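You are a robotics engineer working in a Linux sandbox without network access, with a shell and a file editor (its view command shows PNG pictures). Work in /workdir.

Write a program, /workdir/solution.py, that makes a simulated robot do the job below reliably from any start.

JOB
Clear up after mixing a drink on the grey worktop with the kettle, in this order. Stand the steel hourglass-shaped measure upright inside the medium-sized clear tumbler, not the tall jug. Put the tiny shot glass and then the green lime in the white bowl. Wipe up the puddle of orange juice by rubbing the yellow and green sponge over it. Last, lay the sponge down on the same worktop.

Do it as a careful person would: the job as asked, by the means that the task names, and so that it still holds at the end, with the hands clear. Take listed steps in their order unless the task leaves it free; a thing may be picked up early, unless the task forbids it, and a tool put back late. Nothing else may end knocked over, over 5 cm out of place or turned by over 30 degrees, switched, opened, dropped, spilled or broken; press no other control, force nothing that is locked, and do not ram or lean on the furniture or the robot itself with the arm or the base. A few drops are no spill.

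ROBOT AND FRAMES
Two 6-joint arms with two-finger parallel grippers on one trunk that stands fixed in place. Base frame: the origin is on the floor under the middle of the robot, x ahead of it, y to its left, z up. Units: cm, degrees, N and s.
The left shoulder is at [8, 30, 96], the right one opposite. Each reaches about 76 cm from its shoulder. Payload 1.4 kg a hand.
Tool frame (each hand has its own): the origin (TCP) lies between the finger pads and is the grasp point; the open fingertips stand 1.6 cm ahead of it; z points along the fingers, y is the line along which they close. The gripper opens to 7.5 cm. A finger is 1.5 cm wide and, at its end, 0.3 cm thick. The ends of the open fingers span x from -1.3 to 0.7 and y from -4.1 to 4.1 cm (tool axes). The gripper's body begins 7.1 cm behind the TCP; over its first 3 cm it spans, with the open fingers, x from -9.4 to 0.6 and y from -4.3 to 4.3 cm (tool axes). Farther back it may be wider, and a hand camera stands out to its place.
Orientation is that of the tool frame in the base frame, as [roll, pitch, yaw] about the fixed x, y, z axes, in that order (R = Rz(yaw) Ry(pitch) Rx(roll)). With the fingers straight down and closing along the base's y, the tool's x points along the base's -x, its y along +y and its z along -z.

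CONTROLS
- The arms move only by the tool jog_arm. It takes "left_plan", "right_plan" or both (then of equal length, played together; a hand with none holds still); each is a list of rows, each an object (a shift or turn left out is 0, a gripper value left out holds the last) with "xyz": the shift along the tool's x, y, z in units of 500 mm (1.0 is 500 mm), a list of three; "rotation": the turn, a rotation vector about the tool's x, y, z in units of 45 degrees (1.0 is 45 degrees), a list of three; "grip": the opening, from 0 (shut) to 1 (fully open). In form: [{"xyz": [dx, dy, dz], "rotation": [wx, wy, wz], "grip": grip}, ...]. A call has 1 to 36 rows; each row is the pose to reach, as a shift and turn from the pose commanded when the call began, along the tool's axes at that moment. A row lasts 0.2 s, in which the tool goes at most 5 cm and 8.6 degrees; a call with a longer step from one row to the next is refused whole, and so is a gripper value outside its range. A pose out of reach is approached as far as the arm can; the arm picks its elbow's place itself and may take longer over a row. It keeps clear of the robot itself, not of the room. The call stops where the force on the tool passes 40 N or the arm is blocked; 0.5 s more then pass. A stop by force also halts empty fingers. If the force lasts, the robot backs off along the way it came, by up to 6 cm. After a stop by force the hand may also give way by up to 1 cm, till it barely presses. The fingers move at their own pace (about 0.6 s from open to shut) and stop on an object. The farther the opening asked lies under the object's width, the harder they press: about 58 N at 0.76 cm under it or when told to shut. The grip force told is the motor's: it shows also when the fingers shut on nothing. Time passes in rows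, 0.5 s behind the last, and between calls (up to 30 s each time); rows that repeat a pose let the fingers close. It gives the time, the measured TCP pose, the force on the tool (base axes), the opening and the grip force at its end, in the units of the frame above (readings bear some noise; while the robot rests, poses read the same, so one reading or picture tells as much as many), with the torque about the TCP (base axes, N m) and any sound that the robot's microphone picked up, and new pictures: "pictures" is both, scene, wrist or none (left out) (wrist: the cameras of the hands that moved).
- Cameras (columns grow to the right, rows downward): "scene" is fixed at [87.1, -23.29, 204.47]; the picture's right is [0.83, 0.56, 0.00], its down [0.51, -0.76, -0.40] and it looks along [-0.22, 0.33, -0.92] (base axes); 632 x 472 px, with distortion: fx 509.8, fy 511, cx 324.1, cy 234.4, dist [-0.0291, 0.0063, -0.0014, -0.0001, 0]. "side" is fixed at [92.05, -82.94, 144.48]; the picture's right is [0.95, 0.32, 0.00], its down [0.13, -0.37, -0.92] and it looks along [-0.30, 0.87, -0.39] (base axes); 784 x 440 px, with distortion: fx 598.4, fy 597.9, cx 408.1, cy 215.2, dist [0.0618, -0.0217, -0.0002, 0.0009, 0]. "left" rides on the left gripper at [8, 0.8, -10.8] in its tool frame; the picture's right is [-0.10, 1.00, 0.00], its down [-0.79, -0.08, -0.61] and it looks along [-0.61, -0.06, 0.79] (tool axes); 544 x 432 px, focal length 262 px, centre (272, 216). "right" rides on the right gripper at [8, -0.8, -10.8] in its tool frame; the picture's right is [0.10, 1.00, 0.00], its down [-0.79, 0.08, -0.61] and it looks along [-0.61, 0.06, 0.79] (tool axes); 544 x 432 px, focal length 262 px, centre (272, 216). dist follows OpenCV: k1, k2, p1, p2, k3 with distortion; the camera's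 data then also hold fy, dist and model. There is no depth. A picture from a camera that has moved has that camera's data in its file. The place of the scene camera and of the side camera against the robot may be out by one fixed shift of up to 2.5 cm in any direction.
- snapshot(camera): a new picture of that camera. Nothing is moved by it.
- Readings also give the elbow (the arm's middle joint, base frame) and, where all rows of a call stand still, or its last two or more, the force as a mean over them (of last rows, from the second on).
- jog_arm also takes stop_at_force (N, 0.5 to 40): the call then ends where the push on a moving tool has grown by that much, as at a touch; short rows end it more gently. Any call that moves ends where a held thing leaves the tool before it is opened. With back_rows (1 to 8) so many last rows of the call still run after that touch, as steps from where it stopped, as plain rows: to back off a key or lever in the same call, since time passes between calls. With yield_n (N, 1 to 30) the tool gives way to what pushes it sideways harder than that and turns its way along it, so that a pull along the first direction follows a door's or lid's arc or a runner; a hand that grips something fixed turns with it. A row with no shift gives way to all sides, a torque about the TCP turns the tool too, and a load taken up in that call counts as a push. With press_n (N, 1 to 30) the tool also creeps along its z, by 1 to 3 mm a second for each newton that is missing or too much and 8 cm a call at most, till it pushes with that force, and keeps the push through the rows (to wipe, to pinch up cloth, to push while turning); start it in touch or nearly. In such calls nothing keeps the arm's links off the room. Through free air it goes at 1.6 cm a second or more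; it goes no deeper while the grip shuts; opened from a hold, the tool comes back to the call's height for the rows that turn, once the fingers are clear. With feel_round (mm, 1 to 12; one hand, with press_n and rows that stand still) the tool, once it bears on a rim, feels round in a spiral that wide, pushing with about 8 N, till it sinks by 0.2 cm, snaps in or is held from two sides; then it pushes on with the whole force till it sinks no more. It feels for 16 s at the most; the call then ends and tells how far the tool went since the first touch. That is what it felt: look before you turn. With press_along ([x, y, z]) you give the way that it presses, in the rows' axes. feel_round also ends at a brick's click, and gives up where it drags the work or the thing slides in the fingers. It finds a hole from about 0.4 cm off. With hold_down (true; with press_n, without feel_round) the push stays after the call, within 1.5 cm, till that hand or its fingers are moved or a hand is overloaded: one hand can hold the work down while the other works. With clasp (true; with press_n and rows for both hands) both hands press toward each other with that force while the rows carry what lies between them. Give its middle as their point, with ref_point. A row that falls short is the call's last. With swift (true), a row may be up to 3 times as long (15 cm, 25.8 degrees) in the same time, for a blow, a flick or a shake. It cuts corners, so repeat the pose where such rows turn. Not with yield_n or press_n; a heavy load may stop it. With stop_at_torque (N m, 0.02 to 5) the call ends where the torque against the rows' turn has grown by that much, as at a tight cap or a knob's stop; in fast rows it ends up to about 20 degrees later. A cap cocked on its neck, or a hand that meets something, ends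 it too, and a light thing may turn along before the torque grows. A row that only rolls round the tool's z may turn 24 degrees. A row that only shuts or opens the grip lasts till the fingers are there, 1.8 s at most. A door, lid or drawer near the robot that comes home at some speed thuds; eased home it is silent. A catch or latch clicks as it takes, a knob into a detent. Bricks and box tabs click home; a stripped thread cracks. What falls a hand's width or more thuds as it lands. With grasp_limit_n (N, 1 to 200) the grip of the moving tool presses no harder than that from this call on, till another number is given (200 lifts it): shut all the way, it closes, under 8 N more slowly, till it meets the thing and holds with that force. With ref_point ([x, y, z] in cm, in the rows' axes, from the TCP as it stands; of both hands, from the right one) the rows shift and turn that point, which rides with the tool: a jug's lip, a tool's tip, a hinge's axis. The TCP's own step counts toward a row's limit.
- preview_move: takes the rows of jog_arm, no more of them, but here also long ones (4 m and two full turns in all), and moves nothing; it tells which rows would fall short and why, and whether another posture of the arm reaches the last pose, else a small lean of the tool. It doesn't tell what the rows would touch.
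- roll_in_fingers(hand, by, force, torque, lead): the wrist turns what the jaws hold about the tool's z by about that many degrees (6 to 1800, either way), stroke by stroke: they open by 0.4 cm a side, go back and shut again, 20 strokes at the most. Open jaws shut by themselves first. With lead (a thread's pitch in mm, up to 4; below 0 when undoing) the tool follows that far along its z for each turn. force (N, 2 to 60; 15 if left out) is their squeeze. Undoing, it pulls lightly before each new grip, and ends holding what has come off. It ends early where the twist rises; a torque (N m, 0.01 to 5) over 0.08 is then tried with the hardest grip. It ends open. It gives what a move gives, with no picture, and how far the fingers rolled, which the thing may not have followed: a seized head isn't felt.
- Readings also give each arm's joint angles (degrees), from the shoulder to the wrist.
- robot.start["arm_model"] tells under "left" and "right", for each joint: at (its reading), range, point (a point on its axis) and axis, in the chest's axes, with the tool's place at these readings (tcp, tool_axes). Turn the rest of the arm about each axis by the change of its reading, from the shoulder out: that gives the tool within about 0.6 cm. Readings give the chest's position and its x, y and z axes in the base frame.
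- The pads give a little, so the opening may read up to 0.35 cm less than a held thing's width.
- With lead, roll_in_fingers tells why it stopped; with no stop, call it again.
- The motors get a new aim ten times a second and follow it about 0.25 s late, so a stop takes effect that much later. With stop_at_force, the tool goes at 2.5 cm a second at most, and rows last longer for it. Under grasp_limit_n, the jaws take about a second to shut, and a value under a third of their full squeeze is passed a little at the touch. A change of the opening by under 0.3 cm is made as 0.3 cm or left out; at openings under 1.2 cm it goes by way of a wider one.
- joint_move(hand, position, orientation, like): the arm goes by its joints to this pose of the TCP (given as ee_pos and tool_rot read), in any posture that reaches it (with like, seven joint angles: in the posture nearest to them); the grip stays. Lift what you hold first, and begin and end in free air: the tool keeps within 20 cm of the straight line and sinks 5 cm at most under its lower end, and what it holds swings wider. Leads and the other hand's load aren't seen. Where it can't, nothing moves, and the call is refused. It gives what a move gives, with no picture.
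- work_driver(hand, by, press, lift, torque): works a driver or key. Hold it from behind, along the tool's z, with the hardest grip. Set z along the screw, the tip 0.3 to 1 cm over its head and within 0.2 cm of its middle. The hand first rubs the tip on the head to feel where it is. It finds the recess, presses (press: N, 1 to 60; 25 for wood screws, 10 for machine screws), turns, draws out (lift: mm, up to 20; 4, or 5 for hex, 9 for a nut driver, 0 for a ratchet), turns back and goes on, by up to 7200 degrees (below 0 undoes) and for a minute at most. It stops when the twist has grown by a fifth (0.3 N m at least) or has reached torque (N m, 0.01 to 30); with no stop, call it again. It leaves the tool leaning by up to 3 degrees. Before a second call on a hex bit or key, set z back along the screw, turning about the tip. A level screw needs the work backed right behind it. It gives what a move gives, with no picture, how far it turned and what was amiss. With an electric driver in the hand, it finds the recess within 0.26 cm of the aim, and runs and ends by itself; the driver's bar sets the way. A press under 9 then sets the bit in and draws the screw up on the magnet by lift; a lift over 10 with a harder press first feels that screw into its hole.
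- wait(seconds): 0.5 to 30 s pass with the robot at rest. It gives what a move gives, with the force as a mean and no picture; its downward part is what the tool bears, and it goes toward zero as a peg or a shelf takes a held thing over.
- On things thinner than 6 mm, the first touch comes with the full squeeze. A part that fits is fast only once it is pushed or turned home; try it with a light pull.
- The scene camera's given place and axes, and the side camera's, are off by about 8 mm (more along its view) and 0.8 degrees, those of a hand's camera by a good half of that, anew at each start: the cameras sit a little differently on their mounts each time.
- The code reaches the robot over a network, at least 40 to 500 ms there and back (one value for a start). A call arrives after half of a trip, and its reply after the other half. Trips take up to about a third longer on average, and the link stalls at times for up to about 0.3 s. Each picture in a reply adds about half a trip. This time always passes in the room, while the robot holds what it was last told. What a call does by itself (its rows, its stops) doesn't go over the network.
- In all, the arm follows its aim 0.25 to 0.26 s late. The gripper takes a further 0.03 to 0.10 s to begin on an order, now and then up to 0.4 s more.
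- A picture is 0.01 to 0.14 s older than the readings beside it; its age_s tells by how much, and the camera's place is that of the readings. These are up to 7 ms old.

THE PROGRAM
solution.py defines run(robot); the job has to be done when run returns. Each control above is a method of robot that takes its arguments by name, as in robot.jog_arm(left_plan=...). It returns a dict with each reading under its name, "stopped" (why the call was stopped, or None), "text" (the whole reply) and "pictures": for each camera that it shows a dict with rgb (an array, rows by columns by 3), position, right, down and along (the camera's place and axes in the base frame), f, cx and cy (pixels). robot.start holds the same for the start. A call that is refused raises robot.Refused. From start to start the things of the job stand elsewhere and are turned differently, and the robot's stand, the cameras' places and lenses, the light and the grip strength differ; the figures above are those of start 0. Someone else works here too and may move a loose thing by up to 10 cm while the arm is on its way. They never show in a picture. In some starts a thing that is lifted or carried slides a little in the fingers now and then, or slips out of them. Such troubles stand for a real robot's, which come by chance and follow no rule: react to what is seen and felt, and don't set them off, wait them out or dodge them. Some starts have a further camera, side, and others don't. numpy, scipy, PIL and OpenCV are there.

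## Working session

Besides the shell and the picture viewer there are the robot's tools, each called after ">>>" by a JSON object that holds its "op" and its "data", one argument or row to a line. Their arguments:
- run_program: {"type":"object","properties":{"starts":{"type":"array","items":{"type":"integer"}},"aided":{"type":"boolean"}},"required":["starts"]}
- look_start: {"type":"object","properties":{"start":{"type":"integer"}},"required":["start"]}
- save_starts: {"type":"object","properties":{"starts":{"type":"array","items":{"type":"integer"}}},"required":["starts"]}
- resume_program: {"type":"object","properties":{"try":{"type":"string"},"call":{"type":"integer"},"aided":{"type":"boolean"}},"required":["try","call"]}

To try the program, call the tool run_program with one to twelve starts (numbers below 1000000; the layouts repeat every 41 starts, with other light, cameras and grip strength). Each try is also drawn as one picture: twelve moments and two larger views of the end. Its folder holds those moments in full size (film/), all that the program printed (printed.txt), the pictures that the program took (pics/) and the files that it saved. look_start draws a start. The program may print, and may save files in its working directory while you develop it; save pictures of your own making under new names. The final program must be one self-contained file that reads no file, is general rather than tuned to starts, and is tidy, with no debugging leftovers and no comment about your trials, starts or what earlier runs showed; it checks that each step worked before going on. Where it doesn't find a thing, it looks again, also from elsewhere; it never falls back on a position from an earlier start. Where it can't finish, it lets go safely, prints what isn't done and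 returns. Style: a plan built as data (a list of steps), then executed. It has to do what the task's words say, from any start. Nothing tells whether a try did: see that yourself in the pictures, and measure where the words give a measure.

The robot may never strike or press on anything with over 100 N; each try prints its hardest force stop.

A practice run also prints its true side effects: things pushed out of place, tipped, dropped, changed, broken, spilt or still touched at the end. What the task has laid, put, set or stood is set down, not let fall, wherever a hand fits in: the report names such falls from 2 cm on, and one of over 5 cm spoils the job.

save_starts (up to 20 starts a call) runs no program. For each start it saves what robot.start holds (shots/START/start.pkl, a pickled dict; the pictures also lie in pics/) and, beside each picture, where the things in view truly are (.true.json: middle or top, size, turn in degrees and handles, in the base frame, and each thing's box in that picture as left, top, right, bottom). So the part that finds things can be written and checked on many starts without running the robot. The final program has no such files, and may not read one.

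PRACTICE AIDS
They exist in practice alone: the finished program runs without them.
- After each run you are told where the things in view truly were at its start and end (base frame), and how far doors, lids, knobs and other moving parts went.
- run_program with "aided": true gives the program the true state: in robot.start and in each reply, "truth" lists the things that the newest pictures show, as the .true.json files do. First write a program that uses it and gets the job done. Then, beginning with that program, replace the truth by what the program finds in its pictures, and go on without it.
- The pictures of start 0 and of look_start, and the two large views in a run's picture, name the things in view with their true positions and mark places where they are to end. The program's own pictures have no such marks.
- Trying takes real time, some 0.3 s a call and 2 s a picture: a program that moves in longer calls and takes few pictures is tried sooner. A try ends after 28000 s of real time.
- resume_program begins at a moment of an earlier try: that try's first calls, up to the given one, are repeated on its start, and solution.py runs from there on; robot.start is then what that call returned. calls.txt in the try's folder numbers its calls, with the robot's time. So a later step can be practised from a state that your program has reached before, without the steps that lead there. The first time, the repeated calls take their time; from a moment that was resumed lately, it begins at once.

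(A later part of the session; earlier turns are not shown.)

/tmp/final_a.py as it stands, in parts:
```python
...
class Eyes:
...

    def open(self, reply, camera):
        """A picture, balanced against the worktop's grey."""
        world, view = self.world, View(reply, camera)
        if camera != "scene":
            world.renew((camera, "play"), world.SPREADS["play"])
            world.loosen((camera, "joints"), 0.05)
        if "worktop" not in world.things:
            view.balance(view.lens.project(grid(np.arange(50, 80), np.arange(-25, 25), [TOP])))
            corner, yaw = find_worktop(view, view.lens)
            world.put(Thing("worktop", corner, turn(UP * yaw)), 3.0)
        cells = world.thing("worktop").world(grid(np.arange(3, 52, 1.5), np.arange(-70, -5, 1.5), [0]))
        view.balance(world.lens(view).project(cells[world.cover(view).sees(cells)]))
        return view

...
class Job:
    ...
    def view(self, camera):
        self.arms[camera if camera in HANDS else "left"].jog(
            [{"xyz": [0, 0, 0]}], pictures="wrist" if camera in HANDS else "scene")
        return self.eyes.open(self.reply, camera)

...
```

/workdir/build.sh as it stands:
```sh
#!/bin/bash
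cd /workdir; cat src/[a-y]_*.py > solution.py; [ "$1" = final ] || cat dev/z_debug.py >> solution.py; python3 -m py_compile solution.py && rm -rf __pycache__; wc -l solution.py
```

```bash
cd /workdir; sed -n 1,420p solution.py
```

```text
"""Clear up after mixing a drink.

The overhead camera finds the things. One filter fuses their outlines in the overhead and hand
pictures, and so learns the places of the things, the errors of the camera mounts and the errors of
the joint readings together. Every grasp and every set-down is chosen among many hand attitudes by
reach and clearance, aimed with a close look, and checked afterwards. Units: cm, degrees, N.
"""
import copy
from dataclasses import dataclass, field, replace
from functools import lru_cache

import cv2
import numpy as np
from scipy.spatial.transform import Rotation

# ------------------------------------------------------------------------------------------ shapes

TOP = 91.0                                   # height of the worktop
WORKTOP = (61.8, 74.9)                       # its depth, and its width from the wall to the sink
PROFILES = {                                 # round things: (height, radius) from foot to rim
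    "measure": [(0, 1.9), (3.7, 0.82), (8.8, 2.15)],
    "tumbler": [(0, 3.55), (8.8, 3.95)],
    "shot glass": [(0, 1.8), (6.0, 2.38)],
    "bowl": [(0, 3.4), (0.7, 3.5), (2, 5.3), (3, 6.15), (4, 6.8), (5, 7.15), (6.8, 7.45)],
    "mug": [(0, 3.9), (9.5, 3.95)],
    "kettle": [(0, 8.95), (2.3, 8.95), (2.4, 7.9), (21.3, 5.9)],
}
HOLLOWS = {                                  # inner walls, from the floor to the rim
    "tumbler": [(1.5, 3.35), (8.8, 3.7)],
    "bowl": [(0.9, 3.2), (2, 4.7), (3, 5.6), (4, 6.35), (5, 6.8), (6.8, 7.1)],
}
SWITCH = -60.0                               # where the kettle's switch is, from its handle
BOXES = {                                    # other parts: (yaw, middle, half sizes)
    "kettle": [(0, (9.6, 0, 12.5), (3.6, 1.3, 7.5)), (180, (6.8, 0, 19.5), (1.8, 1.8, 1.8)),
               (SWITCH, (10.2, 0, 3.6), (2.2, 1.4, 1.2))],
    "mug": [(0, (5.6, 0, 5.2), (2.1, 0.8, 3.3))],
    "sponge": [(0, (0, 0, 1.6), (4.5, 3.0, 1.6))],
}
LIME = np.array([2.85, 2.37, 2.37])          # half axes
SPONGE = np.array([4.6, 3.1, 1.6])           # half sizes
SPONGE_PAD = 0.65                            # thickness of its green side
GAP = 7.5                                    # the gripper's full opening
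FINGER_EDGE = np.array([                     # a finger's outline in the hand camera; y from its pad
    [0.95, 1.84, -4.79], [0.69, 0.70, -1.30], [0.59, 0.27, 1.55], [0.51, 0, 1.50],
    [-0.55, 0.03, 1.51], [-1.62, 0.01, 0.27], [-2.96, 0.09, -1.24]])
HANDS = ("left", "right")
UP = np.array([0.0, 0.0, 1.0])


class Trouble(Exception):
    """Something is not as the step expected; the step may be tried anew."""


def unit(v):
    v = np.asarray(v, float)
    return v / (np.linalg.norm(v, axis=-1, keepdims=True) + 1e-12)


def turn(vector):
    """Rotation matrices of rotation vectors."""
    return Rotation.from_rotvec(np.reshape(vector, (-1, 3)), degrees=True).as_matrix().reshape(np.shape(vector) + (3,))


def turn_of(matrix):
    """Rotation vector of a rotation matrix."""
    return Rotation.from_matrix(matrix).as_rotvec(degrees=True)


def apply(matrices, vectors):
    return np.einsum("...ij,...j->...i", matrices, vectors)


def attitude(heading, lean, roll=0.0):
    """Tool axes with the fingers leaning from straight down toward a heading."""
    angles = np.stack(np.broadcast_arrays(heading, 180.0 - np.asarray(lean), roll), -1)
    return Rotation.from_euler("ZYZ", angles, degrees=True).as_matrix()


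def compass(angle):
    a = np.radians(angle)
    return np.stack([np.cos(a), np.sin(a), np.zeros_like(a)], -1)


def bearing(v):
    return np.degrees(np.arctan2(v[..., 1], v[..., 0]))


def round_angles(count):
    return np.linspace(0, 360, count, endpoint=False)


def grid(*axes):
    return np.stack(np.meshgrid(*axes, indexing="ij"), -1).reshape(-1, len(axes))


def tool_pose(reply, hand):
    axes = Rotation.from_euler("xyz", reply[hand + "_tool_rot"], degrees=True).as_matrix()
    return np.array(reply[hand + "_ee_pos"], float), axes


# -------------------------------------------------------------------------------------- kinematics

class Kinematics:
    """One arm: a turret, three parallel hinges, a sideways wrist hinge and a roll."""

    def __init__(self, start, hand):
        model, used = start["arm_model"][hand], [0, 1, 3, 4, 5, 6]
        chest = np.array(start["chest position"])
        self.points = points = np.array(model["point"])[used] + chest
        self.axes = axes = unit(np.array(model["axis"])[used])
        self.at = np.array(model["at"])[used]
        self.range = np.array(model["range"])[used]
        self.tcp = np.array(model["tcp"]) + chest
        self.tool = Rotation.from_matrix(np.array(model["tool_axes"]).T).as_matrix()
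        self.side = -np.sign(axes[0, 2])
        self.foot = points[0] * [1, 1, 0] + points[1, 2] * UP
        self.offset = np.linalg.norm(points[1] - self.foot)
        wrist = points[5] + axes[5] * ((points[4] - points[5]) @ axes[5])
        links = np.diff([points[1], points[2], points[3], wrist], axis=0)
        self.upper, self.fore, self.palm = np.linalg.norm(links, axis=1)
        self.wrist = self.tool.T @ (wrist - self.tcp)
        self.bend = self.at[2] - np.degrees(np.arccos(unit(links[0]) @ unit(links[1])))

    def forward(self, joints):
        """The tool's place and axes. Takes arrays of postures too."""
        place, axes = self.tcp, self.tool
        for k in reversed(range(6)):
            rotation = turn(self.axes[k] * (joints[..., k, None] - self.at[k]))
            place, axes = self.points[k] + apply(rotation, place - self.points[k]), rotation @ axes
        return place, axes

    def inverse(self, place, axes):
        """Joint angles, and the reach (cm) that is left over. Takes arrays of poses too."""
        wrist = place + axes @ self.wrist - self.foot
        swing = bearing(wrist)
        out, across, fingers = compass(swing), compass(swing + 90), axes[..., :, 2]
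        pitch = np.arctan2((fingers * out).sum(-1), fingers[..., 2]) % (2 * np.pi)
        r = (wrist * out).sum(-1) - self.offset - self.palm * np.sin(pitch)
        h = wrist[..., 2] - self.palm * np.cos(pitch)
        span = np.hypot(r, h)
        cosine = (span ** 2 - self.upper ** 2 - self.fore ** 2) / (2 * self.upper * self.fore)
        elbow = np.arccos(np.clip(cosine, -1, 1))
        shoulder = np.arctan2(r, h) - np.arctan2(self.fore * np.sin(elbow),
                                                 self.upper + self.fore * np.cos(elbow))
        elbow = elbow + np.radians(self.bend)
        sideways = np.pi / 2 + self.side * np.arcsin(np.clip((fingers * across).sum(-1), -1, 1))
        level = out * np.cos(pitch)[..., None] - UP * np.sin(pitch)[..., None]
        roll = -self.side * np.arctan2((np.cross(level, axes[..., :, 0]) * fingers).sum(-1),
                                       (level * axes[..., :, 0]).sum(-1))
        joints = np.stack([np.radians(-self.side * swing), shoulder, elbow,
                           pitch - shoulder - elbow, sideways, roll], -1)
        return np.degrees(joints), self.upper + self.fore - span

    def spare(self, place, axes, errors, shift):
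        """Room left to the limits of reach and of the joints (4 degrees count as 1 cm), truly and as read."""
        rooms = []
        for target, offsets in ((place, 0), (place - shift, errors)):
            joints, reach = self.inverse(target, axes)
            low, high = self.range.T + offsets
            rooms += [reach, np.minimum(joints - low, high - joints).min(-1) / 4]
        return np.min(rooms, axis=0)

    @lru_cache(16)
    def nudges(self, joints):
        """Turns of the joints that shift the tool by 1 cm along each base axis and keep its attitude."""
        place, axes = self.forward(joints + 0.01 * np.eye(7, 6, -1))
        rates = np.hstack([np.degrees(place[1:] - place[0]) / 100, turn_of(axes[1:] @ axes[0].T)]) / 0.01
        return np.degrees(rates @ np.linalg.inv(rates.T @ rates + 0.012 ** 2 * np.eye(6)))[:, :3] / 100

    def skeleton(self, joints):
        """Shoulder, elbow, end of the forearm and wrist."""
        out = compass(-self.side * joints[..., 0])
        pitches = np.radians(np.cumsum(joints[..., 1:4], -1) - [0, self.bend, 0])
        points = [self.foot + self.offset * out]
        for k, length in enumerate((self.upper, self.fore, self.palm)):
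            pitch = pitches[..., k, None]
            points.append(points[-1] + length * (out * np.sin(pitch) + UP * np.cos(pitch)))
        return np.stack(points, -2)


# ---------------------------------------------------------------------------------------- pictures

class Lens:
    """A camera's place, axes and optics."""

    def __init__(self, picture):
        self.place = np.array(picture["position"], float)
        axes = np.array([picture["right"], picture["down"], picture["along"]], float).T
        self.axes = Rotation.from_matrix(axes).as_matrix()
        self.focal = np.array([picture["f"], picture.get("fy", picture["f"])])
        self.centre = np.array([picture["cx"], picture["cy"]]) - 0.5
        self.dist = np.array(picture.get("dist", np.zeros(5)), float)

    def at(self, place, axes):
        lens = copy.copy(self)
        lens.place, lens.axes = place, axes
        return lens

    def depth(self, points):
        return (points - self.place) @ self.axes[:, 2]

    def project(self, points):
        local = (points - self.place) @ self.axes
        flat = np.clip(local[..., :2] / np.maximum(local[..., 2:], 0.1), -3, 3)
        if self.dist.any():
            k1, k2, p1, p2, k3 = self.dist
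            x, y = flat[..., 0], flat[..., 1]
            r2 = x * x + y * y
            gain = 1 + r2 * (k1 + r2 * (k2 + r2 * k3))
            flat = np.stack([x * gain + 2 * p1 * x * y + p2 * (r2 + 2 * x * x),
                             y * gain + p1 * (r2 + 2 * y * y) + 2 * p2 * x * y], -1)
        return flat * self.focal + self.centre


def sample(image, pixels):
    """Interpolated image values at an array of pixels."""
    flat = np.asarray(pixels, np.float32).reshape(-1, 2)
    rows = np.pad(flat, ((0, -len(flat) % 512), (0, 0))).reshape(-1, 512, 2)
    values = cv2.remap(image, rows, None, cv2.INTER_LINEAR, borderMode=cv2.BORDER_REPLICATE)
    return values.reshape((-1,) + image.shape[2:])[:len(flat)].reshape(pixels.shape[:-1] + image.shape[2:])


def blur(image, sigma):
    return cv2.GaussianBlur(image, (0, 0), sigma)


def disc(radius):
    return cv2.getStructuringElement(cv2.MORPH_ELLIPSE, (2 * radius + 1, 2 * radius + 1))


class View:
    """One picture with the readings beside it, and its brightness and colour maps."""

    def __init__(self, reply, camera):
        picture = reply["pictures"][camera]
        self.camera, self.reply, self.lens = camera, reply, Lens(picture)
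        self.log = np.log(np.asarray(picture["rgb"], np.float32) + 6)
        self.size = np.array(self.log.shape[1::-1])
        self.maps, self.slopes = {}, {}

    def balance(self, pixels):
        """Express brightness and colours against the grey found at these pixels."""
        pixels = pixels[self.shows(pixels)]
        red, green, blue = np.moveaxis(self.log, -1, 0)
        raw = np.stack([self.log.mean(-1), red - green, blue - green], -1)
        grey = np.median(sample(raw, pixels) if len(pixels) > 30 else raw[::8, ::8].reshape(-1, 3), 0)
        light, red, blue = np.moveaxis(raw - grey, -1, 0)
        lit = np.clip(light + 2.0, 0, 0.6) / 0.6
        self.maps = {
            "light": np.ascontiguousarray(light),
            "lime": lit * np.clip(-blue / 1.1 - 3 * np.maximum(red, 0) - 2 * np.maximum(0.5 * blue - red, 0), 0, 1),
            "green": lit * np.clip((0.16 * blue - red) / 0.5, 0, 1),
            "orange": lit * np.clip((red + 0.3 * blue) / 0.14, 0, 1) * np.clip(-blue / 0.1, 0, 1),
            "cream": lit * np.clip(-blue / 0.14, 0, 1) * np.clip((blue + 0.55) / 0.2, 0, 1),
        }
        self.slopes = {}

    def shows(self, pixels, margin=3):
        return ((pixels > margin) & (pixels < self.size - 1 - margin)).all(-1)

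    def slope(self, name):
        """Gradient of a map; for 'glass', the structure tensor of the brightness."""
        if name not in self.slopes:
            image = blur(self.maps["light"], 0.6) if name == "glass" else blur(self.maps[name], 0.9)
            gx, gy = cv2.Sobel(image, -1, 1, 0) / 8, cv2.Sobel(image, -1, 0, 1) / 8
            self.slopes[name] = (blur(np.dstack([gx * gx - gy * gy, 2 * gx * gy, gx * gx + gy * gy]), 1.0)
                                 if name == "glass" else np.dstack([gx, gy]))
        return self.slopes[name]

    def edge(self, kind, pixels, normals):
        """Strength (1 is a fair edge) of an edge of this kind, across these outward normals."""
        nx, ny = normals[..., 0], normals[..., 1]
        if kind == "outer":                  # the outermost among the edges in glass or bright steel
            here, *beyond = (np.tanh(self.edge("glass", pixels + step * normals, normals) / 2) for step in (0, 4, 7))
            return 3 * (here - 0.65 * np.maximum(np.max(beyond, 0), 0))
        if kind == "glass":
            tensor = sample(self.slope("glass"), pixels)
            across = tensor[..., 0] * (nx * nx - ny * ny) + tensor[..., 1] * 2 * nx * ny
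            return (np.sqrt(np.maximum(tensor[..., 2] + across, 0) / 2)
                    - np.sqrt(np.maximum(tensor[..., 2] - across, 0) / 2)) / 0.012
        name, scale = {"bright": ("light", -0.03), "dark": ("light", 0.04)}.get(kind, (kind, -0.08))
        slope = sample(self.slope(name), pixels)
        return (slope[..., 0] * nx + slope[..., 1] * ny) / scale


# ------------------------------------------------------------------------------------------ things

@dataclass
class Thing:
    """A thing with its foot's middle at `foot`, and its own axes."""
    name: str
    foot: np.ndarray
    axes: np.ndarray
    border: np.ndarray = None                # a puddle's shape

    def world(self, points):
        return self.foot + np.asarray(points, float) @ self.axes.T

    def own(self, points):
        return (points - self.foot) @ self.axes

    @property
    def lying(self):
        return self.axes[2, 2] < 0.5

    @property
    def height(self):
        if self.name in PROFILES:
            return PROFILES[self.name][-1][0]
        return {"lime": 2 * LIME[2], "sponge": 2 * SPONGE[2]}.get(self.name, 0.0)

    @property
    def middle(self):
        return self.world(UP * self.height / 2)

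    @property
    def pivot(self):
        """The point about which it may be turned as it is set down."""
        return UP * LIME[2] * (self.name == "lime")

    def hulls(self):
        """Convex point sets that make up the thing's body."""
        spokes = compass(round_angles(16))
        if self.name == "lime":
            return [self.world(np.vstack([(spokes * np.cos(a) + UP * np.sin(a)) * LIME + UP * LIME[2]
                                          for a in np.radians([-75, -35, 0, 35, 75])]))]
        rings = [self.world(spokes * r + UP * z) for z, r in PROFILES.get(self.name, [])]
        corners = grid(np.linspace(-1, 1, 4), [-1, 0, 1], [-1, 1])
        return ([np.vstack(pair) for pair in zip(rings, rings[1:])] +
                [self.world((middle + corners * half) @ turn(UP * yaw).T)
                 for yaw, middle, half in BOXES.get(self.name, [])])

    def distance(self, points):
        """How far points are from the thing (negative inside it)."""
        own = self.own(points)
        if self.name == "worktop":
            x, y, z = np.moveaxis(own, -1, 0)
            return np.minimum(np.maximum(-x, z), np.minimum(np.maximum(-x - 2, -y), WORKTOP[0] - x))
        if self.name == "lime":
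            return (np.linalg.norm((own - UP * LIME[2]) / LIME, axis=-1) - 1) * LIME[2]
        result = np.full(own.shape[:-1], np.inf)
        if self.name in PROFILES:
            table = section(self.name)
            rows = np.clip((own[..., 2] + 10) * 20 + 0.5, 0, len(table) - 1).astype(int)
            result = table[rows, np.minimum(np.hypot(own[..., 0], own[..., 1]) * 20 + 0.5, 399).astype(int)]
        for yaw, middle, half in BOXES.get(self.name, []):
            excess = abs(own @ turn(UP * yaw) - middle) - half
            result = np.minimum(result, np.linalg.norm(np.maximum(excess, 0), axis=-1) + np.minimum(excess.max(-1), 0))
        return result

    def outline(self, eye):
        """Edges seen from `eye`, as (kind, points, tangents, outward directions)."""
        eye = self.own(eye)
        if self.name == "worktop":
            along = np.linspace(0, 1, 24)[:, None]
            depth, width = WORKTOP
            edges = [("bright", [depth, -22, 0] - along * [0, width - 22, 0], [0, 1, 0], [1, 0, 0])]
            if eye[2] > 60:
                edges += [("bright", [2, 0, 0] + along * [0.6 * depth, 0, 0], [1, 0, 0], [0, 1, 0]),
                          ("bright", along * [0, 5 - width, 0] - [0, 5, 0], [0, 1, 0], [-1, 0, 0])]
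        elif self.name == "puddle":
            tangents = unit(np.roll(self.border, -1, 0) - np.roll(self.border, 1, 0))
            edges = [("orange", self.border, tangents, np.cross(tangents, UP))]
        elif self.name == "sponge":
            edges = [("green", *sponge_border(eye))]
        elif self.name == "lime":
            edges = [("lime", *lime_border(eye))]
        else:
            edges = round_edges(self.name, eye)
        return [(kind, self.world(points), np.broadcast_to(tangents, points.shape) @ self.axes.T,
                 np.broadcast_to(out, points.shape) @ self.axes.T)
                for kind, points, tangents, out in edges if len(points)]


def toppled(name, point, yaw):
    """A round thing on its side, its middle over a point of what it lies on and its rim toward `yaw`."""
    (_, foot), (height, rim) = PROFILES[name][0], PROFILES[name][-1]
    axes = attitude(yaw, 90 + np.degrees(np.arctan2(rim - foot, height)))
    return Thing(name, point + UP * (foot + rim) / 2 - axes[:, 2] * height / 2, axes)


@lru_cache(None)
def section(name):
    """Distances to a round thing, by height (from 10 cm below it) and radius, in steps of 0.5 mm."""
    inner = HOLLOWS.get(name, PROFILES[name][-1:])
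    polygon = np.array([(0, 0)] + PROFILES[name] + inner[::-1] + [(inner[0][0], 0)])
    body = cv2.fillPoly(np.zeros((900, 400), np.uint8), [np.int32(np.round((polygon[:, ::-1] + [0, 10]) * 20))], 1)
    outside, inside = (cv2.distanceTransform(mask, cv2.DIST_L2, cv2.DIST_MASK_PRECISE) for mask in (1 - body, body))
    return (outside - inside) / 20


def sponge_border(eye):
    """The border of the green pad: its lower edge on the sides that face the eye."""
    points, out = [], []
    for normal, count in (([1, 0, 0], 7), ([-1, 0, 0], 7), ([0, 1, 0], 10), ([0, -1, 0], 10)):
        along, middle = np.cross(UP, normal) * (SPONGE - 0.8), normal * SPONGE
        height = 2 * SPONGE[2] - (SPONGE_PAD if (eye - middle) @ normal > 0 else 0.1)
        points.append(middle + UP * height + np.linspace(-1, 1, count)[:, None] * along)
        out.append(np.tile(normal, (count, 1)))
    return np.vstack(points), np.cross(UP, np.vstack(out)), np.vstack(out)


def lime_border(eye):
    sight = (eye - UP * LIME[2]) / LIME
    near = 1 / np.linalg.norm(sight)
    u = unit(np.cross(sight, [1, 0.3, 0]) + np.cross(sight, UP) * 3)
    out = compass(round_angles(48)) @ np.array([u, np.cross(unit(sight), u), 0 * u])
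    points = unit(sight) * near + out * np.sqrt(max(1 - near ** 2, 0))
    return points * LIME + UP * LIME[2], np.cross(unit(sight), out) * LIME, out * LIME


def round_edges(name, eye):
    profile = np.array(PROFILES[name])
    height, radius = profile[-1]
    slope = (eye[2] - height) / np.hypot(*eye[:2])
    spokes = compass(round_angles(48 if radius > 3 else 32))
    if eye[2] < height:                      # from below, only the near side of the rim shows
        spokes = compass(bearing(eye) + np.linspace(-70, 70, 20))
    side_kind = "glass" if name == "tumbler" else "outer"
    dark = slope > {"measure": 0.25, "shot glass": 1.5}.get(name, np.inf)
```

```bash
cd /workdir; sed -i 's/\btrial\b/supposed/g; s/def open(self, reply, camera)/def balanced(self, reply, camera)/; s/self\.eyes\.open(/self.eyes.balanced(/' src/*.py; ./build.sh final; diff solution.py /tmp/final_a.py; awk 'length>120' solution.py; grep -n "\.open\b\|balanced" solution.py; cp solution.py /tmp/final_b.py; md5sum solution.py
```

```text
1962 solution.py
934c934
<     def balanced(self, reply, camera):
---
>     def open(self, reply, camera):
1030,1033c1030,1033
<         supposed = copy.deepcopy(self.world)
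<         supposed.put(thing, doubt, supposed.holders.get(thing.name))
<         score = sum(supposed.track(view, thing.name, cover, **options) or 0 for view, cover in zip(views, covers))
<         return score, supposed.thing(thing.name)
---
>         trial = copy.deepcopy(self.world)
>         trial.put(thing, doubt, trial.holders.get(thing.name))
>         score = sum(trial.track(view, thing.name, cover, **options) or 0 for view, cover in zip(views, covers))
>         return score, trial.thing(thing.name)
1602c1602
<         return self.eyes.balanced(self.reply, camera)
---
>         return self.eyes.open(self.reply, camera)
934:    def balanced(self, reply, camera):
935:        """A picture, balanced against the worktop's grey."""
1602:        return self.eyes.balanced(self.reply, camera)
248e61eae7910efe6349a1c4799bd40e  solution.py
```

>>> {"op": "run_program", "data": {
  "starts": [21,40,62,81,121,124,125,126,127,129,130,131]
}}

```text
start 21: the simulator could not run this start; take another

start 40: the program ran to its end; ended at 306 s after 132 calls; force stops 0; side effects: none; picture: runs/032_start40/film.png
truly, at the start (base frame, cm): spirit measure middle [48.1, 21.6, 95.4], turned 5.0 degrees; tumbler top [63.8, 15.4, 92.5], turned 95.0 degrees; shot glass middle [53.1, 11.5, 94.0], turned -57.0 degrees; cereal bowl middle [59.0, -10.0, 94.4], turned 0.0 degrees; lime middle [42.6, 9.4, 93.4]; sponge middle [41.2, -17.7, 92.6]; left wet bar worktop top [65.8, 13.1, 91.0], turned -90.0 degrees; mug middle [48.0, 38.0, 95.7], turned -160.0 degrees; top wet bar drawer middle [59.5, 18.8, 78.7], slid to 0.0 (shut 0.0, open 47.5); kettle switch middle [61.3, 30.3, 94.8], turned to 0.0 degrees (shut 0.0, open 14.0); whisky tumbler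 middle [63.8, 15.4, 95.4], turned 95.0 degrees; second wet bar drawer middle [59.5, 18.8, 64.1], slid to 0.0 (shut 0.0, open 47.5); kettle base middle [71.0, 35.8, 92.1], turned -90.0 degrees; kettle middle [71.0, 32.7, 102.4], turned -90.0 degrees
truly, at the end (base frame, cm): spirit measure middle [63.7, 15.3, 96.9], turned -8.0 degrees; tumbler top [63.8, 15.4, 92.5], turned 95.0 degrees; shot glass middle [56.9, -10.2, 94.9], turned -92.0 degrees; cereal bowl middle [59.0, -10.0, 94.4], turned 0.0 degrees; lime middle [61.9, -10.2, 95.1]; sponge middle [43.9, -16.2, 92.6]; left wet bar worktop top [65.8, 13.1, 91.0], turned -90.0 degrees; mug middle [48.0, 38.0, 95.7], turned -160.0 degrees; kettle switch middle [61.3, 30.3, 94.8], turned to 0.0 degrees (shut 0.0, open 14.0); whisky tumbler middle [63.8, 15.4, 95.4], turned 95.0 degrees; kettle lid middle [71.1, 35.5, 112.5], turned to -0.0 degrees (shut 0.0, open 82.0)
truly, parts that move: top wet bar drawer slides from 0 (shut) to 475 (open) mm: 0 at the start, 0 to 0 on the way, 0 at the end; kettle switch turns from 0 (shut) to 14 (open) degrees: 0 at the start, 0 to 0 on the way, 0 at the end; second wet bar drawer slides from 0 (shut) to 475 (open) mm: 0 at the start, 0 to 0 on the way, 0 at the end; kettle lid turns from 0 (shut) to 82 (open) degrees: -0 at the start, -0 to -0 on the way, -0 at the end

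start 62: the program ran to its end; ended at 296 s after 124 calls; force stops 0; side effects: none; picture: runs/032_start62/film.png
truly, at the start (base frame, cm): spirit measure middle [42.5, 26.4, 95.4], turned -149.0 degrees; tumbler top [54.3, 20.9, 92.5], turned 104.0 degrees; shot glass middle [56.2, 7.7, 94.0], turned -111.0 degrees; cereal bowl middle [59.0, -10.0, 94.4], turned 0.0 degrees; lime middle [44.1, 13.5, 93.4]; sponge middle [43.3, -12.4, 92.6]; left wet bar worktop top [65.8, 13.1, 91.0], turned -90.0 degrees; mug middle [48.0, 38.0, 95.7], turned -160.0 degrees
truly, at the end (base frame, cm): spirit measure middle [54.4, 21.1, 96.9], turned -150.0 degrees; shot glass middle [60.9, -9.9, 94.8], turned -113.0 degrees; cereal bowl middle [59.0, -10.0, 94.4], turned 0.0 degrees; lime middle [56.3, -10.5, 94.6]; sponge middle [44.0, -15.9, 92.6]; left wet bar worktop top [65.8, 13.1, 91.0], turned -90.0 degrees; mug middle [48.0, 38.0, 95.7], turned -160.0 degrees; whisky tumbler middle [54.3, 20.9, 95.4], turned 104.0 degrees; kettle switch middle [61.3, 30.3, 94.8], turned to 0.0 degrees (shut 0.0, open 14.0); kettle lid middle [71.1, 35.5, 112.5], turned to -0.0 degrees (shut 0.0, open 82.0); kettle middle [71.0, 32.7, 102.4], turned -90.0 degrees
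truly, parts that move: kettle switch turns from 0 (shut) to 14 (open) degrees: 0 at the start, 0 to 0 on the way, 0 at the end; kettle lid turns from 0 (shut) to 82 (open) degrees: -0 at the start, -0 to -0 on the way, -0 at the end; top wet bar drawer slides from 0 (shut) to 475 (open) mm: 0 at the start, 0 to 0 on the way, 0 at the end; second wet bar drawer slides from 0 (shut) to 475 (open) mm: 0 at the start, 0 to 0 on the way, 0 at the end

start 81: the program ran to its end; ended at 288 s after 129 calls; force stops 0; side effects: none; picture: runs/032_start81/film.png
truly, at the start (base frame, cm): spirit measure middle [48.1, 21.6, 95.4], turned 5.0 degrees; tumbler top [63.8, 15.4, 92.5], turned 95.0 degrees; shot glass middle [53.1, 11.5, 94.0], turned -57.0 degrees; cereal bowl middle [59.0, -10.0, 94.4], turned 0.0 degrees; lime middle [42.6, 9.4, 93.4]; sponge middle [41.2, -17.7, 92.6]; left wet bar worktop top [65.8, 13.1, 91.0], turned -90.0 degrees; mug middle [48.0, 38.0, 95.7], turned -160.0 degrees; top wet bar drawer middle [59.5, 18.8, 78.7], slid to 0.0 (shut 0.0, open 47.5); kettle switch middle [61.3, 30.3, 94.8], turned to 0.0 degrees (shut 0.0, open 14.0); whisky tumbler middle [63.8, 15.4, 95.4], turned 95.0 degrees; second wet bar drawer middle [59.5, 18.8, 64.1], slid to 0.0 (shut 0.0, open 47.5); kettle base middle [71.0, 35.8, 92.1], turned -90.0 degrees; kettle middle [71.0, 32.7, 102.4], turned -90.0 degrees
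truly, at the end (base frame, cm): spirit measure middle [64.1, 15.1, 96.9], turned -4.0 degrees; tumbler top [63.8, 15.4, 92.5], turned 95.0 degrees; shot glass middle [61.0, -10.0, 94.9], turned -77.0 degrees; cereal bowl middle [59.0, -10.0, 94.4], turned 0.0 degrees; lime middle [56.1, -9.9, 95.0]; sponge middle [43.9, -16.1, 92.6]; left wet bar worktop top [65.8, 13.1, 91.0], turned -90.0 degrees; mug middle [48.0, 38.0, 95.7], turned -160.0 degrees; kettle switch middle [61.3, 30.3, 94.8], turned to 0.0 degrees (shut 0.0, open 14.0); whisky tumbler middle [63.8, 15.4, 95.4], turned 95.0 degrees; kettle lid middle [71.1, 35.5, 112.5], turned to -0.0 degrees (shut 0.0, open 82.0)
truly, parts that move: top wet bar drawer slides from 0 (shut) to 475 (open) mm: 0 at the start, 0 to 0 on the way, 0 at the end; kettle switch turns from 0 (shut) to 14 (open) degrees: 0 at the start, 0 to 0 on the way, 0 at the end; second wet bar drawer slides from 0 (shut) to 475 (open) mm: 0 at the start, 0 to 0 on the way, 0 at the end; kettle lid turns from 0 (shut) to 82 (open) degrees: -0 at the start, -0 to -0 on the way, -0 at the end

start 121: the program ran to its end; ended at 320 s after 127 calls; force stops 0; side effects: none; picture: runs/032_start121/film.png
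truly, at the start (base frame, cm): spirit measure middle [38.0, 21.1, 95.4], turned 6.0 degrees; tumbler top [55.5, 26.0, 92.5], turned 0.0 degrees; shot glass middle [56.3, 6.5, 94.0], turned 86.0 degrees; cereal bowl middle [59.0, -5.0, 94.4], turned 0.0 degrees; lime middle [39.2, 13.0, 93.4]; sponge middle [41.3, -8.6, 92.6]; left wet bar worktop top [65.8, 18.1, 91.0], turned -90.0 degrees; mug middle [48.0, 43.0, 95.7], turned -160.0 degrees; whisky tumbler middle [55.5, 26.0, 95.4], turned 0.0 degrees; kettle switch middle [61.3, 35.3, 94.8], turned to 0.0 degrees (shut 0.0, open 14.0); top wet bar drawer middle [59.5, 23.8, 78.7], slid to 0.0 (shut 0.0, open 47.5); second wet bar drawer middle [59.5, 23.8, 64.1], slid to 0.0 (shut 0.0, open 47.5); kettle base middle [71.0, 40.8, 92.1], turned -90.0 degrees; kettle middle [71.0, 37.7, 102.4], turned -90.0 degrees
truly, at the end (base frame, cm): spirit measure middle [55.7, 26.0, 96.9], turned 15.0 degrees; tumbler top [55.5, 26.0, 92.5], turned 0.0 degrees; shot glass middle [60.9, -4.7, 94.9], turned 98.0 degrees; cereal bowl middle [59.0, -5.0, 94.4], turned 0.0 degrees; lime middle [56.4, -5.6, 94.5]; sponge middle [43.9, -11.1, 92.6]; left wet bar worktop top [65.8, 18.1, 91.0], turned -90.0 degrees; mug middle [48.0, 43.0, 95.7], turned -160.0 degrees; whisky tumbler middle [55.5, 26.0, 95.4], turned 0.0 degrees; kettle switch middle [61.3, 35.3, 94.8], turned to 0.0 degrees (shut 0.0, open 14.0)
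truly, parts that move: kettle switch turns from 0 (shut) to 14 (open) degrees: 0 at the start, 0 to 0 on the way, 0 at the end; top wet bar drawer slides from 0 (shut) to 475 (open) mm: 0 at the start, 0 to 0 on the way, 0 at the end; second wet bar drawer slides from 0 (shut) to 475 (open) mm: 0 at the start, 0 to 0 on the way, 0 at the end; kettle lid turns from 0 (shut) to 82 (open) degrees: -0 at the start, -0 to -0 on the way, -0 at the end

start 124: the program ran to its end; ended at 289 s after 127 calls; force stops 0; side effects: none; picture: runs/032_start124/film.png
truly, at the start (base frame, cm): spirit measure middle [49.5, 41.4, 95.4], turned 78.0 degrees; tumbler top [54.1, 28.0, 92.5], turned -91.0 degrees; shot glass middle [55.7, 19.2, 94.0], turned -24.0 degrees; cereal bowl middle [59.0, 5.0, 94.4], turned 0.0 degrees; lime middle [37.7, 30.1, 93.4]; sponge middle [44.3, -1.8, 92.6]; left wet bar worktop top [65.8, 28.1, 91.0], turned -90.0 degrees; mug middle [48.0, 53.0, 95.7], turned -160.0 degrees; whisky tumbler middle [54.1, 28.0, 95.4], turned -91.0 degrees; kettle switch middle [61.3, 45.3, 94.8], turned to 0.0 degrees (shut 0.0, open 14.0); plug middle [89.2, -20.2, 92.6], turned -90.0 degrees; tap lever middle [89.8, -45.2, 98.2], turned to 0.0 degrees (shut 0.0, open 40.0); top wet bar drawer middle [59.5, 33.8, 78.7], slid to 0.0 (shut 0.0, open 47.5)
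truly, at the end (base frame, cm): spirit measure middle [53.9, 27.8, 96.9], turned 60.0 degrees; tumbler top [54.1, 28.0, 92.5], turned -91.0 degrees; shot glass middle [57.8, 6.3, 94.8], turned -94.0 degrees; cereal bowl middle [59.0, 5.0, 94.4], turned 0.0 degrees; lime middle [61.4, 3.2, 94.8]; sponge middle [43.6, -1.1, 92.6]; left wet bar worktop top [65.8, 28.1, 91.0], turned -90.0 degrees; whisky tumbler middle [54.1, 28.0, 95.4], turned -91.0 degrees; mug middle [48.0, 53.0, 95.7], turned -160.0 degrees; kettle switch middle [61.3, 45.3, 94.8], turned to 0.0 degrees (shut 0.0, open 14.0)
truly, parts that move: kettle switch turns from 0 (shut) to 14 (open) degrees: 0 at the start, 0 to 0 on the way, 0 at the end; tap lever turns from 0 (shut) to 40 (open) degrees: 0 at the start, 0 to 0 on the way, 0 at the end; top wet bar drawer slides from 0 (shut) to 475 (open) mm: 0 at the start, 0 to 0 on the way, 0 at the end; tap spout turns from 0 (shut) to 60 (open) degrees: 0 at the start, 0 to 0 on the way, 0 at the end; kettle lid turns from 0 (shut) to 82 (open) degrees: -0 at the start, -0 to -0 on the way, -0 at the end; second wet bar drawer slides from 0 (shut) to 475 (open) mm: 0 at the start, 0 to 0 on the way, 0 at the end

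start 125: the program ran to its end; ended at 394 s after 164 calls; force stops 0; side effects: none; picture: runs/032_start125/film.png
truly, at the start (base frame, cm): spirit measure middle [43.9, 14.8, 95.4], turned 17.0 degrees; tumbler top [54.2, 14.9, 92.5], turned -2.0 degrees; shot glass middle [63.2, 7.2, 94.0], turned -153.0 degrees; cereal bowl middle [59.0, -15.0, 94.4], turned 0.0 degrees; lime middle [51.9, 5.6, 93.4]; sponge middle [40.9, -27.6, 92.6]; left wet bar worktop top [65.8, 8.1, 91.0], turned -90.0 degrees; mug middle [48.0, 33.0, 95.7], turned -160.0 degrees; whisky tumbler middle [54.2, 14.9, 95.4], turned -2.0 degrees; kettle switch middle [61.3, 25.3, 94.8], turned to 0.0 degrees (shut 0.0, open 14.0); top wet bar drawer middle [59.5, 13.8, 78.7], slid to 0.0 (shut 0.0, open 47.5); second wet bar drawer middle [59.5, 13.8, 64.1], slid to 0.0 (shut 0.0, open 47.5); kettle base middle [71.0, 30.8, 92.1], turned -90.0 degrees; kettle middle [71.0, 27.7, 102.4], turned -90.0 degrees
truly, at the end (base frame, cm): spirit measure middle [54.1, 14.9, 96.9], turned 17.0 degrees; tumbler top [54.2, 14.9, 92.5], turned -2.0 degrees; shot glass middle [57.5, -16.3, 94.9], turned -166.0 degrees; cereal bowl middle [59.0, -15.0, 94.4], turned 0.0 degrees; lime middle [61.7, -14.3, 94.6]; sponge middle [43.9, -21.3, 92.6]; left wet bar worktop top [65.8, 8.1, 91.0], turned -90.0 degrees; mug middle [48.0, 33.0, 95.7], turned -160.0 degrees; whisky tumbler middle [54.2, 14.9, 95.4], turned -2.0 degrees; kettle switch middle [61.3, 25.3, 94.8], turned to 0.0 degrees (shut 0.0, open 14.0); kettle lid middle [71.1, 30.5, 112.5], turned to -0.0 degrees (shut 0.0, open 82.0)
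truly, parts that move: kettle switch turns from 0 (shut) to 14 (open) degrees: 0 at the start, 0 to 0 on the way, 0 at the end; top wet bar drawer slides from 0 (shut) to 475 (open) mm: 0 at the start, 0 to 0 on the way, 0 at the end; second wet bar drawer slides from 0 (shut) to 475 (open) mm: 0 at the start, 0 to 0 on the way, 0 at the end; kettle lid turns from 0 (shut) to 82 (open) degrees: -0 at the start, -0 to -0 on the way, -0 at the end
put the shot glass in the bowl: the fingers did not close on the shot glass

start 126: the program ran to its end; ended at 309 s after 130 calls; force stops 0; side effects: none; picture: runs/032_start126/film.png
truly, at the start (base frame, cm): spirit measure middle [44.7, 31.0, 95.4], turned 140.0 degrees; tumbler top [50.6, 22.2, 92.5], turned -172.0 degrees; shot glass middle [58.0, 12.9, 94.0], turned -169.0 degrees; cereal bowl middle [60.0, -4.4, 94.4], turned -11.0 degrees; lime middle [39.1, 13.3, 93.4]; sponge middle [39.5, -19.4, 92.6]; left wet bar worktop top [65.8, 18.1, 91.0], turned -90.0 degrees; mug middle [48.0, 43.0, 95.7], turned -160.0 degrees; whisky tumbler middle [50.6, 22.2, 95.4], turned -172.0 degrees; kettle switch middle [61.3, 35.3, 94.8], turned to 0.0 degrees (shut 0.0, open 14.0)
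truly, at the end (base frame, cm): spirit measure middle [51.0, 22.3, 96.9], turned 131.0 degrees; tumbler top [50.6, 22.2, 92.5], turned -172.0 degrees; shot glass middle [57.9, -4.8, 95.0], turned 123.0 degrees; cereal bowl middle [60.0, -4.4, 94.4], turned -11.0 degrees; lime middle [62.7, -4.1, 94.6]; sponge middle [43.9, -11.4, 92.6]; left wet bar worktop top [65.8, 18.1, 91.0], turned -90.0 degrees; whisky tumbler middle [50.6, 22.2, 95.4], turned -172.0 degrees; mug middle [48.0, 43.0, 95.7], turned -160.0 degrees; kettle switch middle [61.3, 35.3, 94.8], turned to 0.0 degrees (shut 0.0, open 14.0)
truly, parts that move: kettle switch turns from 0 (shut) to 14 (open) degrees: 0 at the start, 0 to 0 on the way, 0 at the end; top wet bar drawer slides from 0 (shut) to 475 (open) mm: 0 at the start, 0 to 0 on the way, 0 at the end; kettle lid turns from 0 (shut) to 82 (open) degrees: -0 at the start, -0 to -0 on the way, -0 at the end; second wet bar drawer slides from 0 (shut) to 475 (open) mm: 0 at the start, 0 to 0 on the way, 0 at the end

start 127: the program ran to its end; ended at 330 s after 123 calls; force stops 0; side effects: none; picture: runs/032_start127/film.png
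truly, at the start (base frame, cm): spirit measure middle [41.1, 28.7, 95.4], turned 120.0 degrees; tumbler top [51.8, 16.4, 92.5], turned -25.0 degrees; shot glass middle [66.5, 15.6, 94.0], turned -5.0 degrees; cereal bowl middle [59.9, -4.6, 94.4], turned -2.0 degrees; lime middle [38.2, 13.7, 93.4]; sponge middle [43.8, -11.4, 92.6]; left wet bar worktop top [65.8, 18.1, 91.0], turned -90.0 degrees; mug middle [48.0, 43.0, 95.7], turned -160.0 degrees; kettle switch middle [61.3, 35.3, 94.8], turned to 0.0 degrees (shut 0.0, open 14.0); whisky tumbler middle [51.8, 16.4, 95.4], turned -25.0 degrees
truly, at the end (base frame, cm): spirit measure middle [52.0, 16.3, 96.9], turned 92.0 degrees; tumbler top [51.8, 16.4, 92.5], turned -25.0 degrees; shot glass middle [58.5, -5.9, 94.9], turned -13.0 degrees; cereal bowl middle [59.9, -4.6, 94.4], turned -2.0 degrees; lime middle [62.0, -3.0, 94.5]; sponge middle [43.9, -11.0, 92.6]; left wet bar worktop top [65.8, 18.1, 91.0], turned -90.0 degrees; mug middle [48.0, 43.0, 95.7], turned -160.0 degrees; whisky tumbler middle [51.8, 16.4, 95.4], turned -25.0 degrees; kettle switch middle [61.3, 35.3, 94.8], turned to 0.0 degrees (shut 0.0, open 14.0)
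truly, parts that move: kettle switch turns from 0 (shut) to 14 (open) degrees: 0 at the start, 0 to 0 on the way, 0 at the end; top wet bar drawer slides from 0 (shut) to 475 (open) mm: 0 at the start, 0 to 0 on the way, 0 at the end; kettle lid turns from 0 (shut) to 82 (open) degrees: -0 at the start, -0 to -0 on the way, -0 at the end; second wet bar drawer slides from 0 (shut) to 475 (open) mm: 0 at the start, 0 to 0 on the way, 0 at the end

start 129: the program ran to its end; ended at 297 s after 125 calls; force stops 0; side effects: none; picture: runs/032_start129/film.png
truly, at the start (base frame, cm): spirit measure middle [38.7, 13.7, 95.4], turned 23.0 degrees; tumbler top [55.7, 16.8, 92.5], turned -21.0 degrees; shot glass middle [56.3, 0.1, 94.0], turned -172.0 degrees; cereal bowl middle [58.7, -16.2, 94.4], turned 179.0 degrees; lime middle [46.3, 6.2, 93.4]; sponge middle [42.5, -18.9, 92.6]; left wet bar worktop top [65.8, 8.1, 91.0], turned -90.0 degrees; mug middle [48.0, 33.0, 95.7], turned -160.0 degrees; whisky tumbler middle [55.7, 16.8, 95.4], turned -21.0 degrees; kettle switch middle [61.3, 25.3, 94.8], turned to 0.0 degrees (shut 0.0, open 14.0); top wet bar drawer middle [59.5, 13.8, 78.7], slid to 0.0 (shut 0.0, open 47.5); second wet bar drawer middle [59.5, 13.8, 64.1], slid to 0.0 (shut 0.0, open 47.5); kettle base middle [71.0, 30.8, 92.1], turned -90.0 degrees; kettle middle [71.0, 27.7, 102.4], turned -90.0 degrees
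truly, at the end (base frame, cm): spirit measure middle [55.9, 16.5, 96.9], turned 28.0 degrees; tumbler top [55.7, 16.8, 92.5], turned -21.0 degrees; shot glass middle [56.8, -16.4, 94.9], turned 140.0 degrees; cereal bowl middle [58.7, -16.2, 94.4], turned 179.0 degrees; lime middle [61.4, -15.2, 95.1]; sponge middle [43.8, -21.0, 92.6]; left wet bar worktop top [65.8, 8.1, 91.0], turned -90.0 degrees; mug middle [48.0, 33.0, 95.7], turned -160.0 degrees; whisky tumbler middle [55.7, 16.8, 95.4], turned -21.0 degrees; kettle switch middle [61.3, 25.3, 94.8], turned to 0.0 degrees (shut 0.0, open 14.0); kettle lid middle [71.1, 30.5, 112.5], turned to -0.0 degrees (shut 0.0, open 82.0)
truly, parts that move: kettle switch turns from 0 (shut) to 14 (open) degrees: 0 at the start, 0 to 0 on the way, 0 at the end; top wet bar drawer slides from 0 (shut) to 475 (open) mm: 0 at the start, 0 to 0 on the way, 0 at the end; second wet bar drawer slides from 0 (shut) to 475 (open) mm: 0 at the start, 0 to 0 on the way, 0 at the end; kettle lid turns from 0 (shut) to 82 (open) degrees: -0 at the start, -0 to -0 on the way, -0 at the end

start 130: the program ran to its end; ended at 916 s after 270 calls; force stops 0; side effects: snack bowl was pushed out of place; snack bowl is still touched; sponge was laid on the spill, not wiped over it; picture: runs/032_start130/film.png
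truly, at the start (base frame, cm): spirit measure middle [45.7, 31.3, 95.4], turned -25.0 degrees; tumbler top [51.7, 19.4, 92.5], turned 107.0 degrees; shot glass middle [60.7, 17.6, 94.0], turned -111.0 degrees; cereal bowl middle [60.5, -4.7, 94.4], turned -90.0 degrees; lime middle [36.8, 18.5, 93.4]; sponge middle [44.3, -12.0, 92.6]; left wet bar worktop top [65.8, 18.1, 91.0], turned -90.0 degrees; mug middle [48.0, 43.0, 95.7], turned -160.0 degrees; whisky tumbler middle [51.7, 19.4, 95.4], turned 107.0 degrees; kettle switch middle [61.3, 35.3, 94.8], turned to 0.0 degrees (shut 0.0, open 14.0); top wet bar drawer middle [59.5, 23.8, 78.7], slid to 0.0 (shut 0.0, open 47.5); second wet bar drawer middle [59.5, 23.8, 64.1], slid to 0.0 (shut 0.0, open 47.5); kettle base middle [71.0, 40.8, 92.1], turned -90.0 degrees; kettle middle [71.0, 37.7, 102.4], turned -90.0 degrees
truly, at the end (base frame, cm): spirit measure middle [51.7, 19.2, 96.9], turned -34.0 degrees; tumbler top [51.7, 19.4, 92.5], turned 107.0 degrees; shot glass middle [41.9, 30.0, 93.0], turned -62.0 degrees; cereal bowl middle [25.2, 24.7, 107.6], turned -117.0 degrees; lime middle [36.8, 18.5, 93.4]; sponge middle [44.3, -12.0, 92.6]; left wet bar worktop top [65.8, 18.1, 91.0], turned -90.0 degrees; mug middle [48.0, 43.0, 95.7], turned -160.0 degrees; whisky tumbler middle [51.7, 19.4, 95.4], turned 107.0 degrees; kettle switch middle [61.3, 35.3, 94.8], turned to 0.0 degrees (shut 0.0, open 14.0)
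truly, parts that move: kettle switch turns from 0 (shut) to 14 (open) degrees: 0 at the start, 0 to 0 on the way, 0 at the end; top wet bar drawer slides from 0 (shut) to 475 (open) mm: 0 at the start, 0 to 0 on the way, 0 at the end; second wet bar drawer slides from 0 (shut) to 475 (open) mm: 0 at the start, 0 to 0 on the way, 0 at the end; kettle lid turns from 0 (shut) to 82 (open) degrees: -0 at the start, -0 to -0 on the way, -0 at the end
put the shot glass in the bowl: the left arm was stopped: stopped in row 10 (left hand): the held thing left the tool; the commanded pose is now the measured one
put the shot glass in the bowl: the shot glass is not where it was
put the shot glass in the bowl: the shot glass is not where it was
put the shot glass in the bowl: there is no room at the shot glass
put the shot glass in the bowl: the fingers did not close on the shot glass
put the shot glass in the bowl: the fingers did not close on the shot glass
put the shot glass in the bowl: the fingers did not close on the shot glass
put the shot glass in the bowl: the fingers did not close on the shot glass
put the shot glass in the bowl: the fingers did not close on the shot glass
Not done: put the shot glass in the bowl
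Not done: put the lime in the bowl
Not done: wipe up the puddle
Not done: lay the sponge on the worktop

start 131: the program ran to its end; ended at 316 s after 127 calls; force stops 0; side effects: none; picture: runs/032_start131/film.png
truly, at the start (base frame, cm): spirit measure middle [42.4, 13.2, 95.4], turned -166.0 degrees; tumbler top [70.5, 0.2, 92.5], turned 152.0 degrees; shot glass middle [59.2, 7.7, 94.0], turned -55.0 degrees; cereal bowl middle [64.7, -20.0, 94.4], turned 95.0 degrees; lime middle [42.3, -4.2, 93.4]; sponge middle [50.2, -20.3, 92.6]; left wet bar worktop top [70.8, 3.1, 91.0], turned -90.0 degrees; mug middle [53.0, 28.0, 95.7], turned -160.0 degrees; kettle switch middle [66.3, 20.3, 94.8], turned to 0.0 degrees (shut 0.0, open 14.0); top wet bar drawer middle [64.5, 8.8, 78.7], slid to 0.0 (shut 0.0, open 47.5)
truly, at the end (base frame, cm): spirit measure middle [71.0, 0.2, 96.9], turned 167.0 degrees; tumbler top [70.5, 0.2, 92.5], turned 152.0 degrees; shot glass middle [66.8, -20.1, 94.9], turned -74.0 degrees; cereal bowl middle [64.7, -20.0, 94.4], turned 95.0 degrees; lime middle [61.9, -19.8, 94.8]; sponge middle [49.0, -26.6, 92.6]; left wet bar worktop top [70.8, 3.1, 91.0], turned -90.0 degrees; mug middle [53.0, 28.0, 95.7], turned -160.0 degrees; kettle switch middle [66.3, 20.3, 94.8], turned to 0.0 degrees (shut 0.0, open 14.0)
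truly, parts that move: kettle switch turns from 0 (shut) to 14 (open) degrees: 0 at the start, 0 to 0 on the way, 0 at the end; top wet bar drawer slides from 0 (shut) to 475 (open) mm: 0 at the start, 0 to 0 on the way, 0 at the end; kettle lid turns from 0 (shut) to 82 (open) degrees: -0 at the start, -0 to -0 on the way, -0 at the end; second wet bar drawer slides from 0 (shut) to 475 (open) mm: 0 at the start, 0 to 0 on the way, 0 at the end
```

```bash
cd /workdir; ls runs/032_start130 runs/032_start130/pics | head -40; cat runs/032_start130/printed.txt; wc -l runs/032_start130/calls.txt
```

```text
runs/032_start130:
calls.txt
film
film.png
pics
printed.txt
solution.py

runs/032_start130/pics:
000_left.json
000_left.png
000_right.json
000_right.png
000_scene.json
000_scene.png
000_side.json
000_side.png
010_scene.json
010_scene.png
013_left.json
013_left.png
016_left.json
016_left.png
020_right.json
020_right.png
023_right.json
023_right.png
026_scene.json
026_scene.png
028_scene.json
028_scene.png
029_left.json
029_left.png
031_left.json
031_left.png
037_left.json
037_left.png
040_scene.json
040_scene.png
041_left.json
put the shot glass in the bowl: the left arm was stopped: stopped in row 10 (left hand): the held thing left the tool; the commanded pose is now the measured one
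put the shot glass in the bowl: the shot glass is not where it was
put the shot glass in the bowl: the shot glass is not where it was
put the shot glass in the bowl: there is no room at the shot glass
put the shot glass in the bowl: the fingers did not close on the shot glass
put the shot glass in the bowl: the fingers did not close on the shot glass
put the shot glass in the bowl: the fingers did not close on the shot glass
put the shot glass in the bowl: the fingers did not close on the shot glass
put the shot glass in the bowl: the fingers did not close on the shot glass
Not done: put the shot glass in the bowl
Not done: put the lime in the bowl
Not done: wipe up the puddle
Not done: lay the sponge on the worktop
270 runs/032_start130/calls.txt
```

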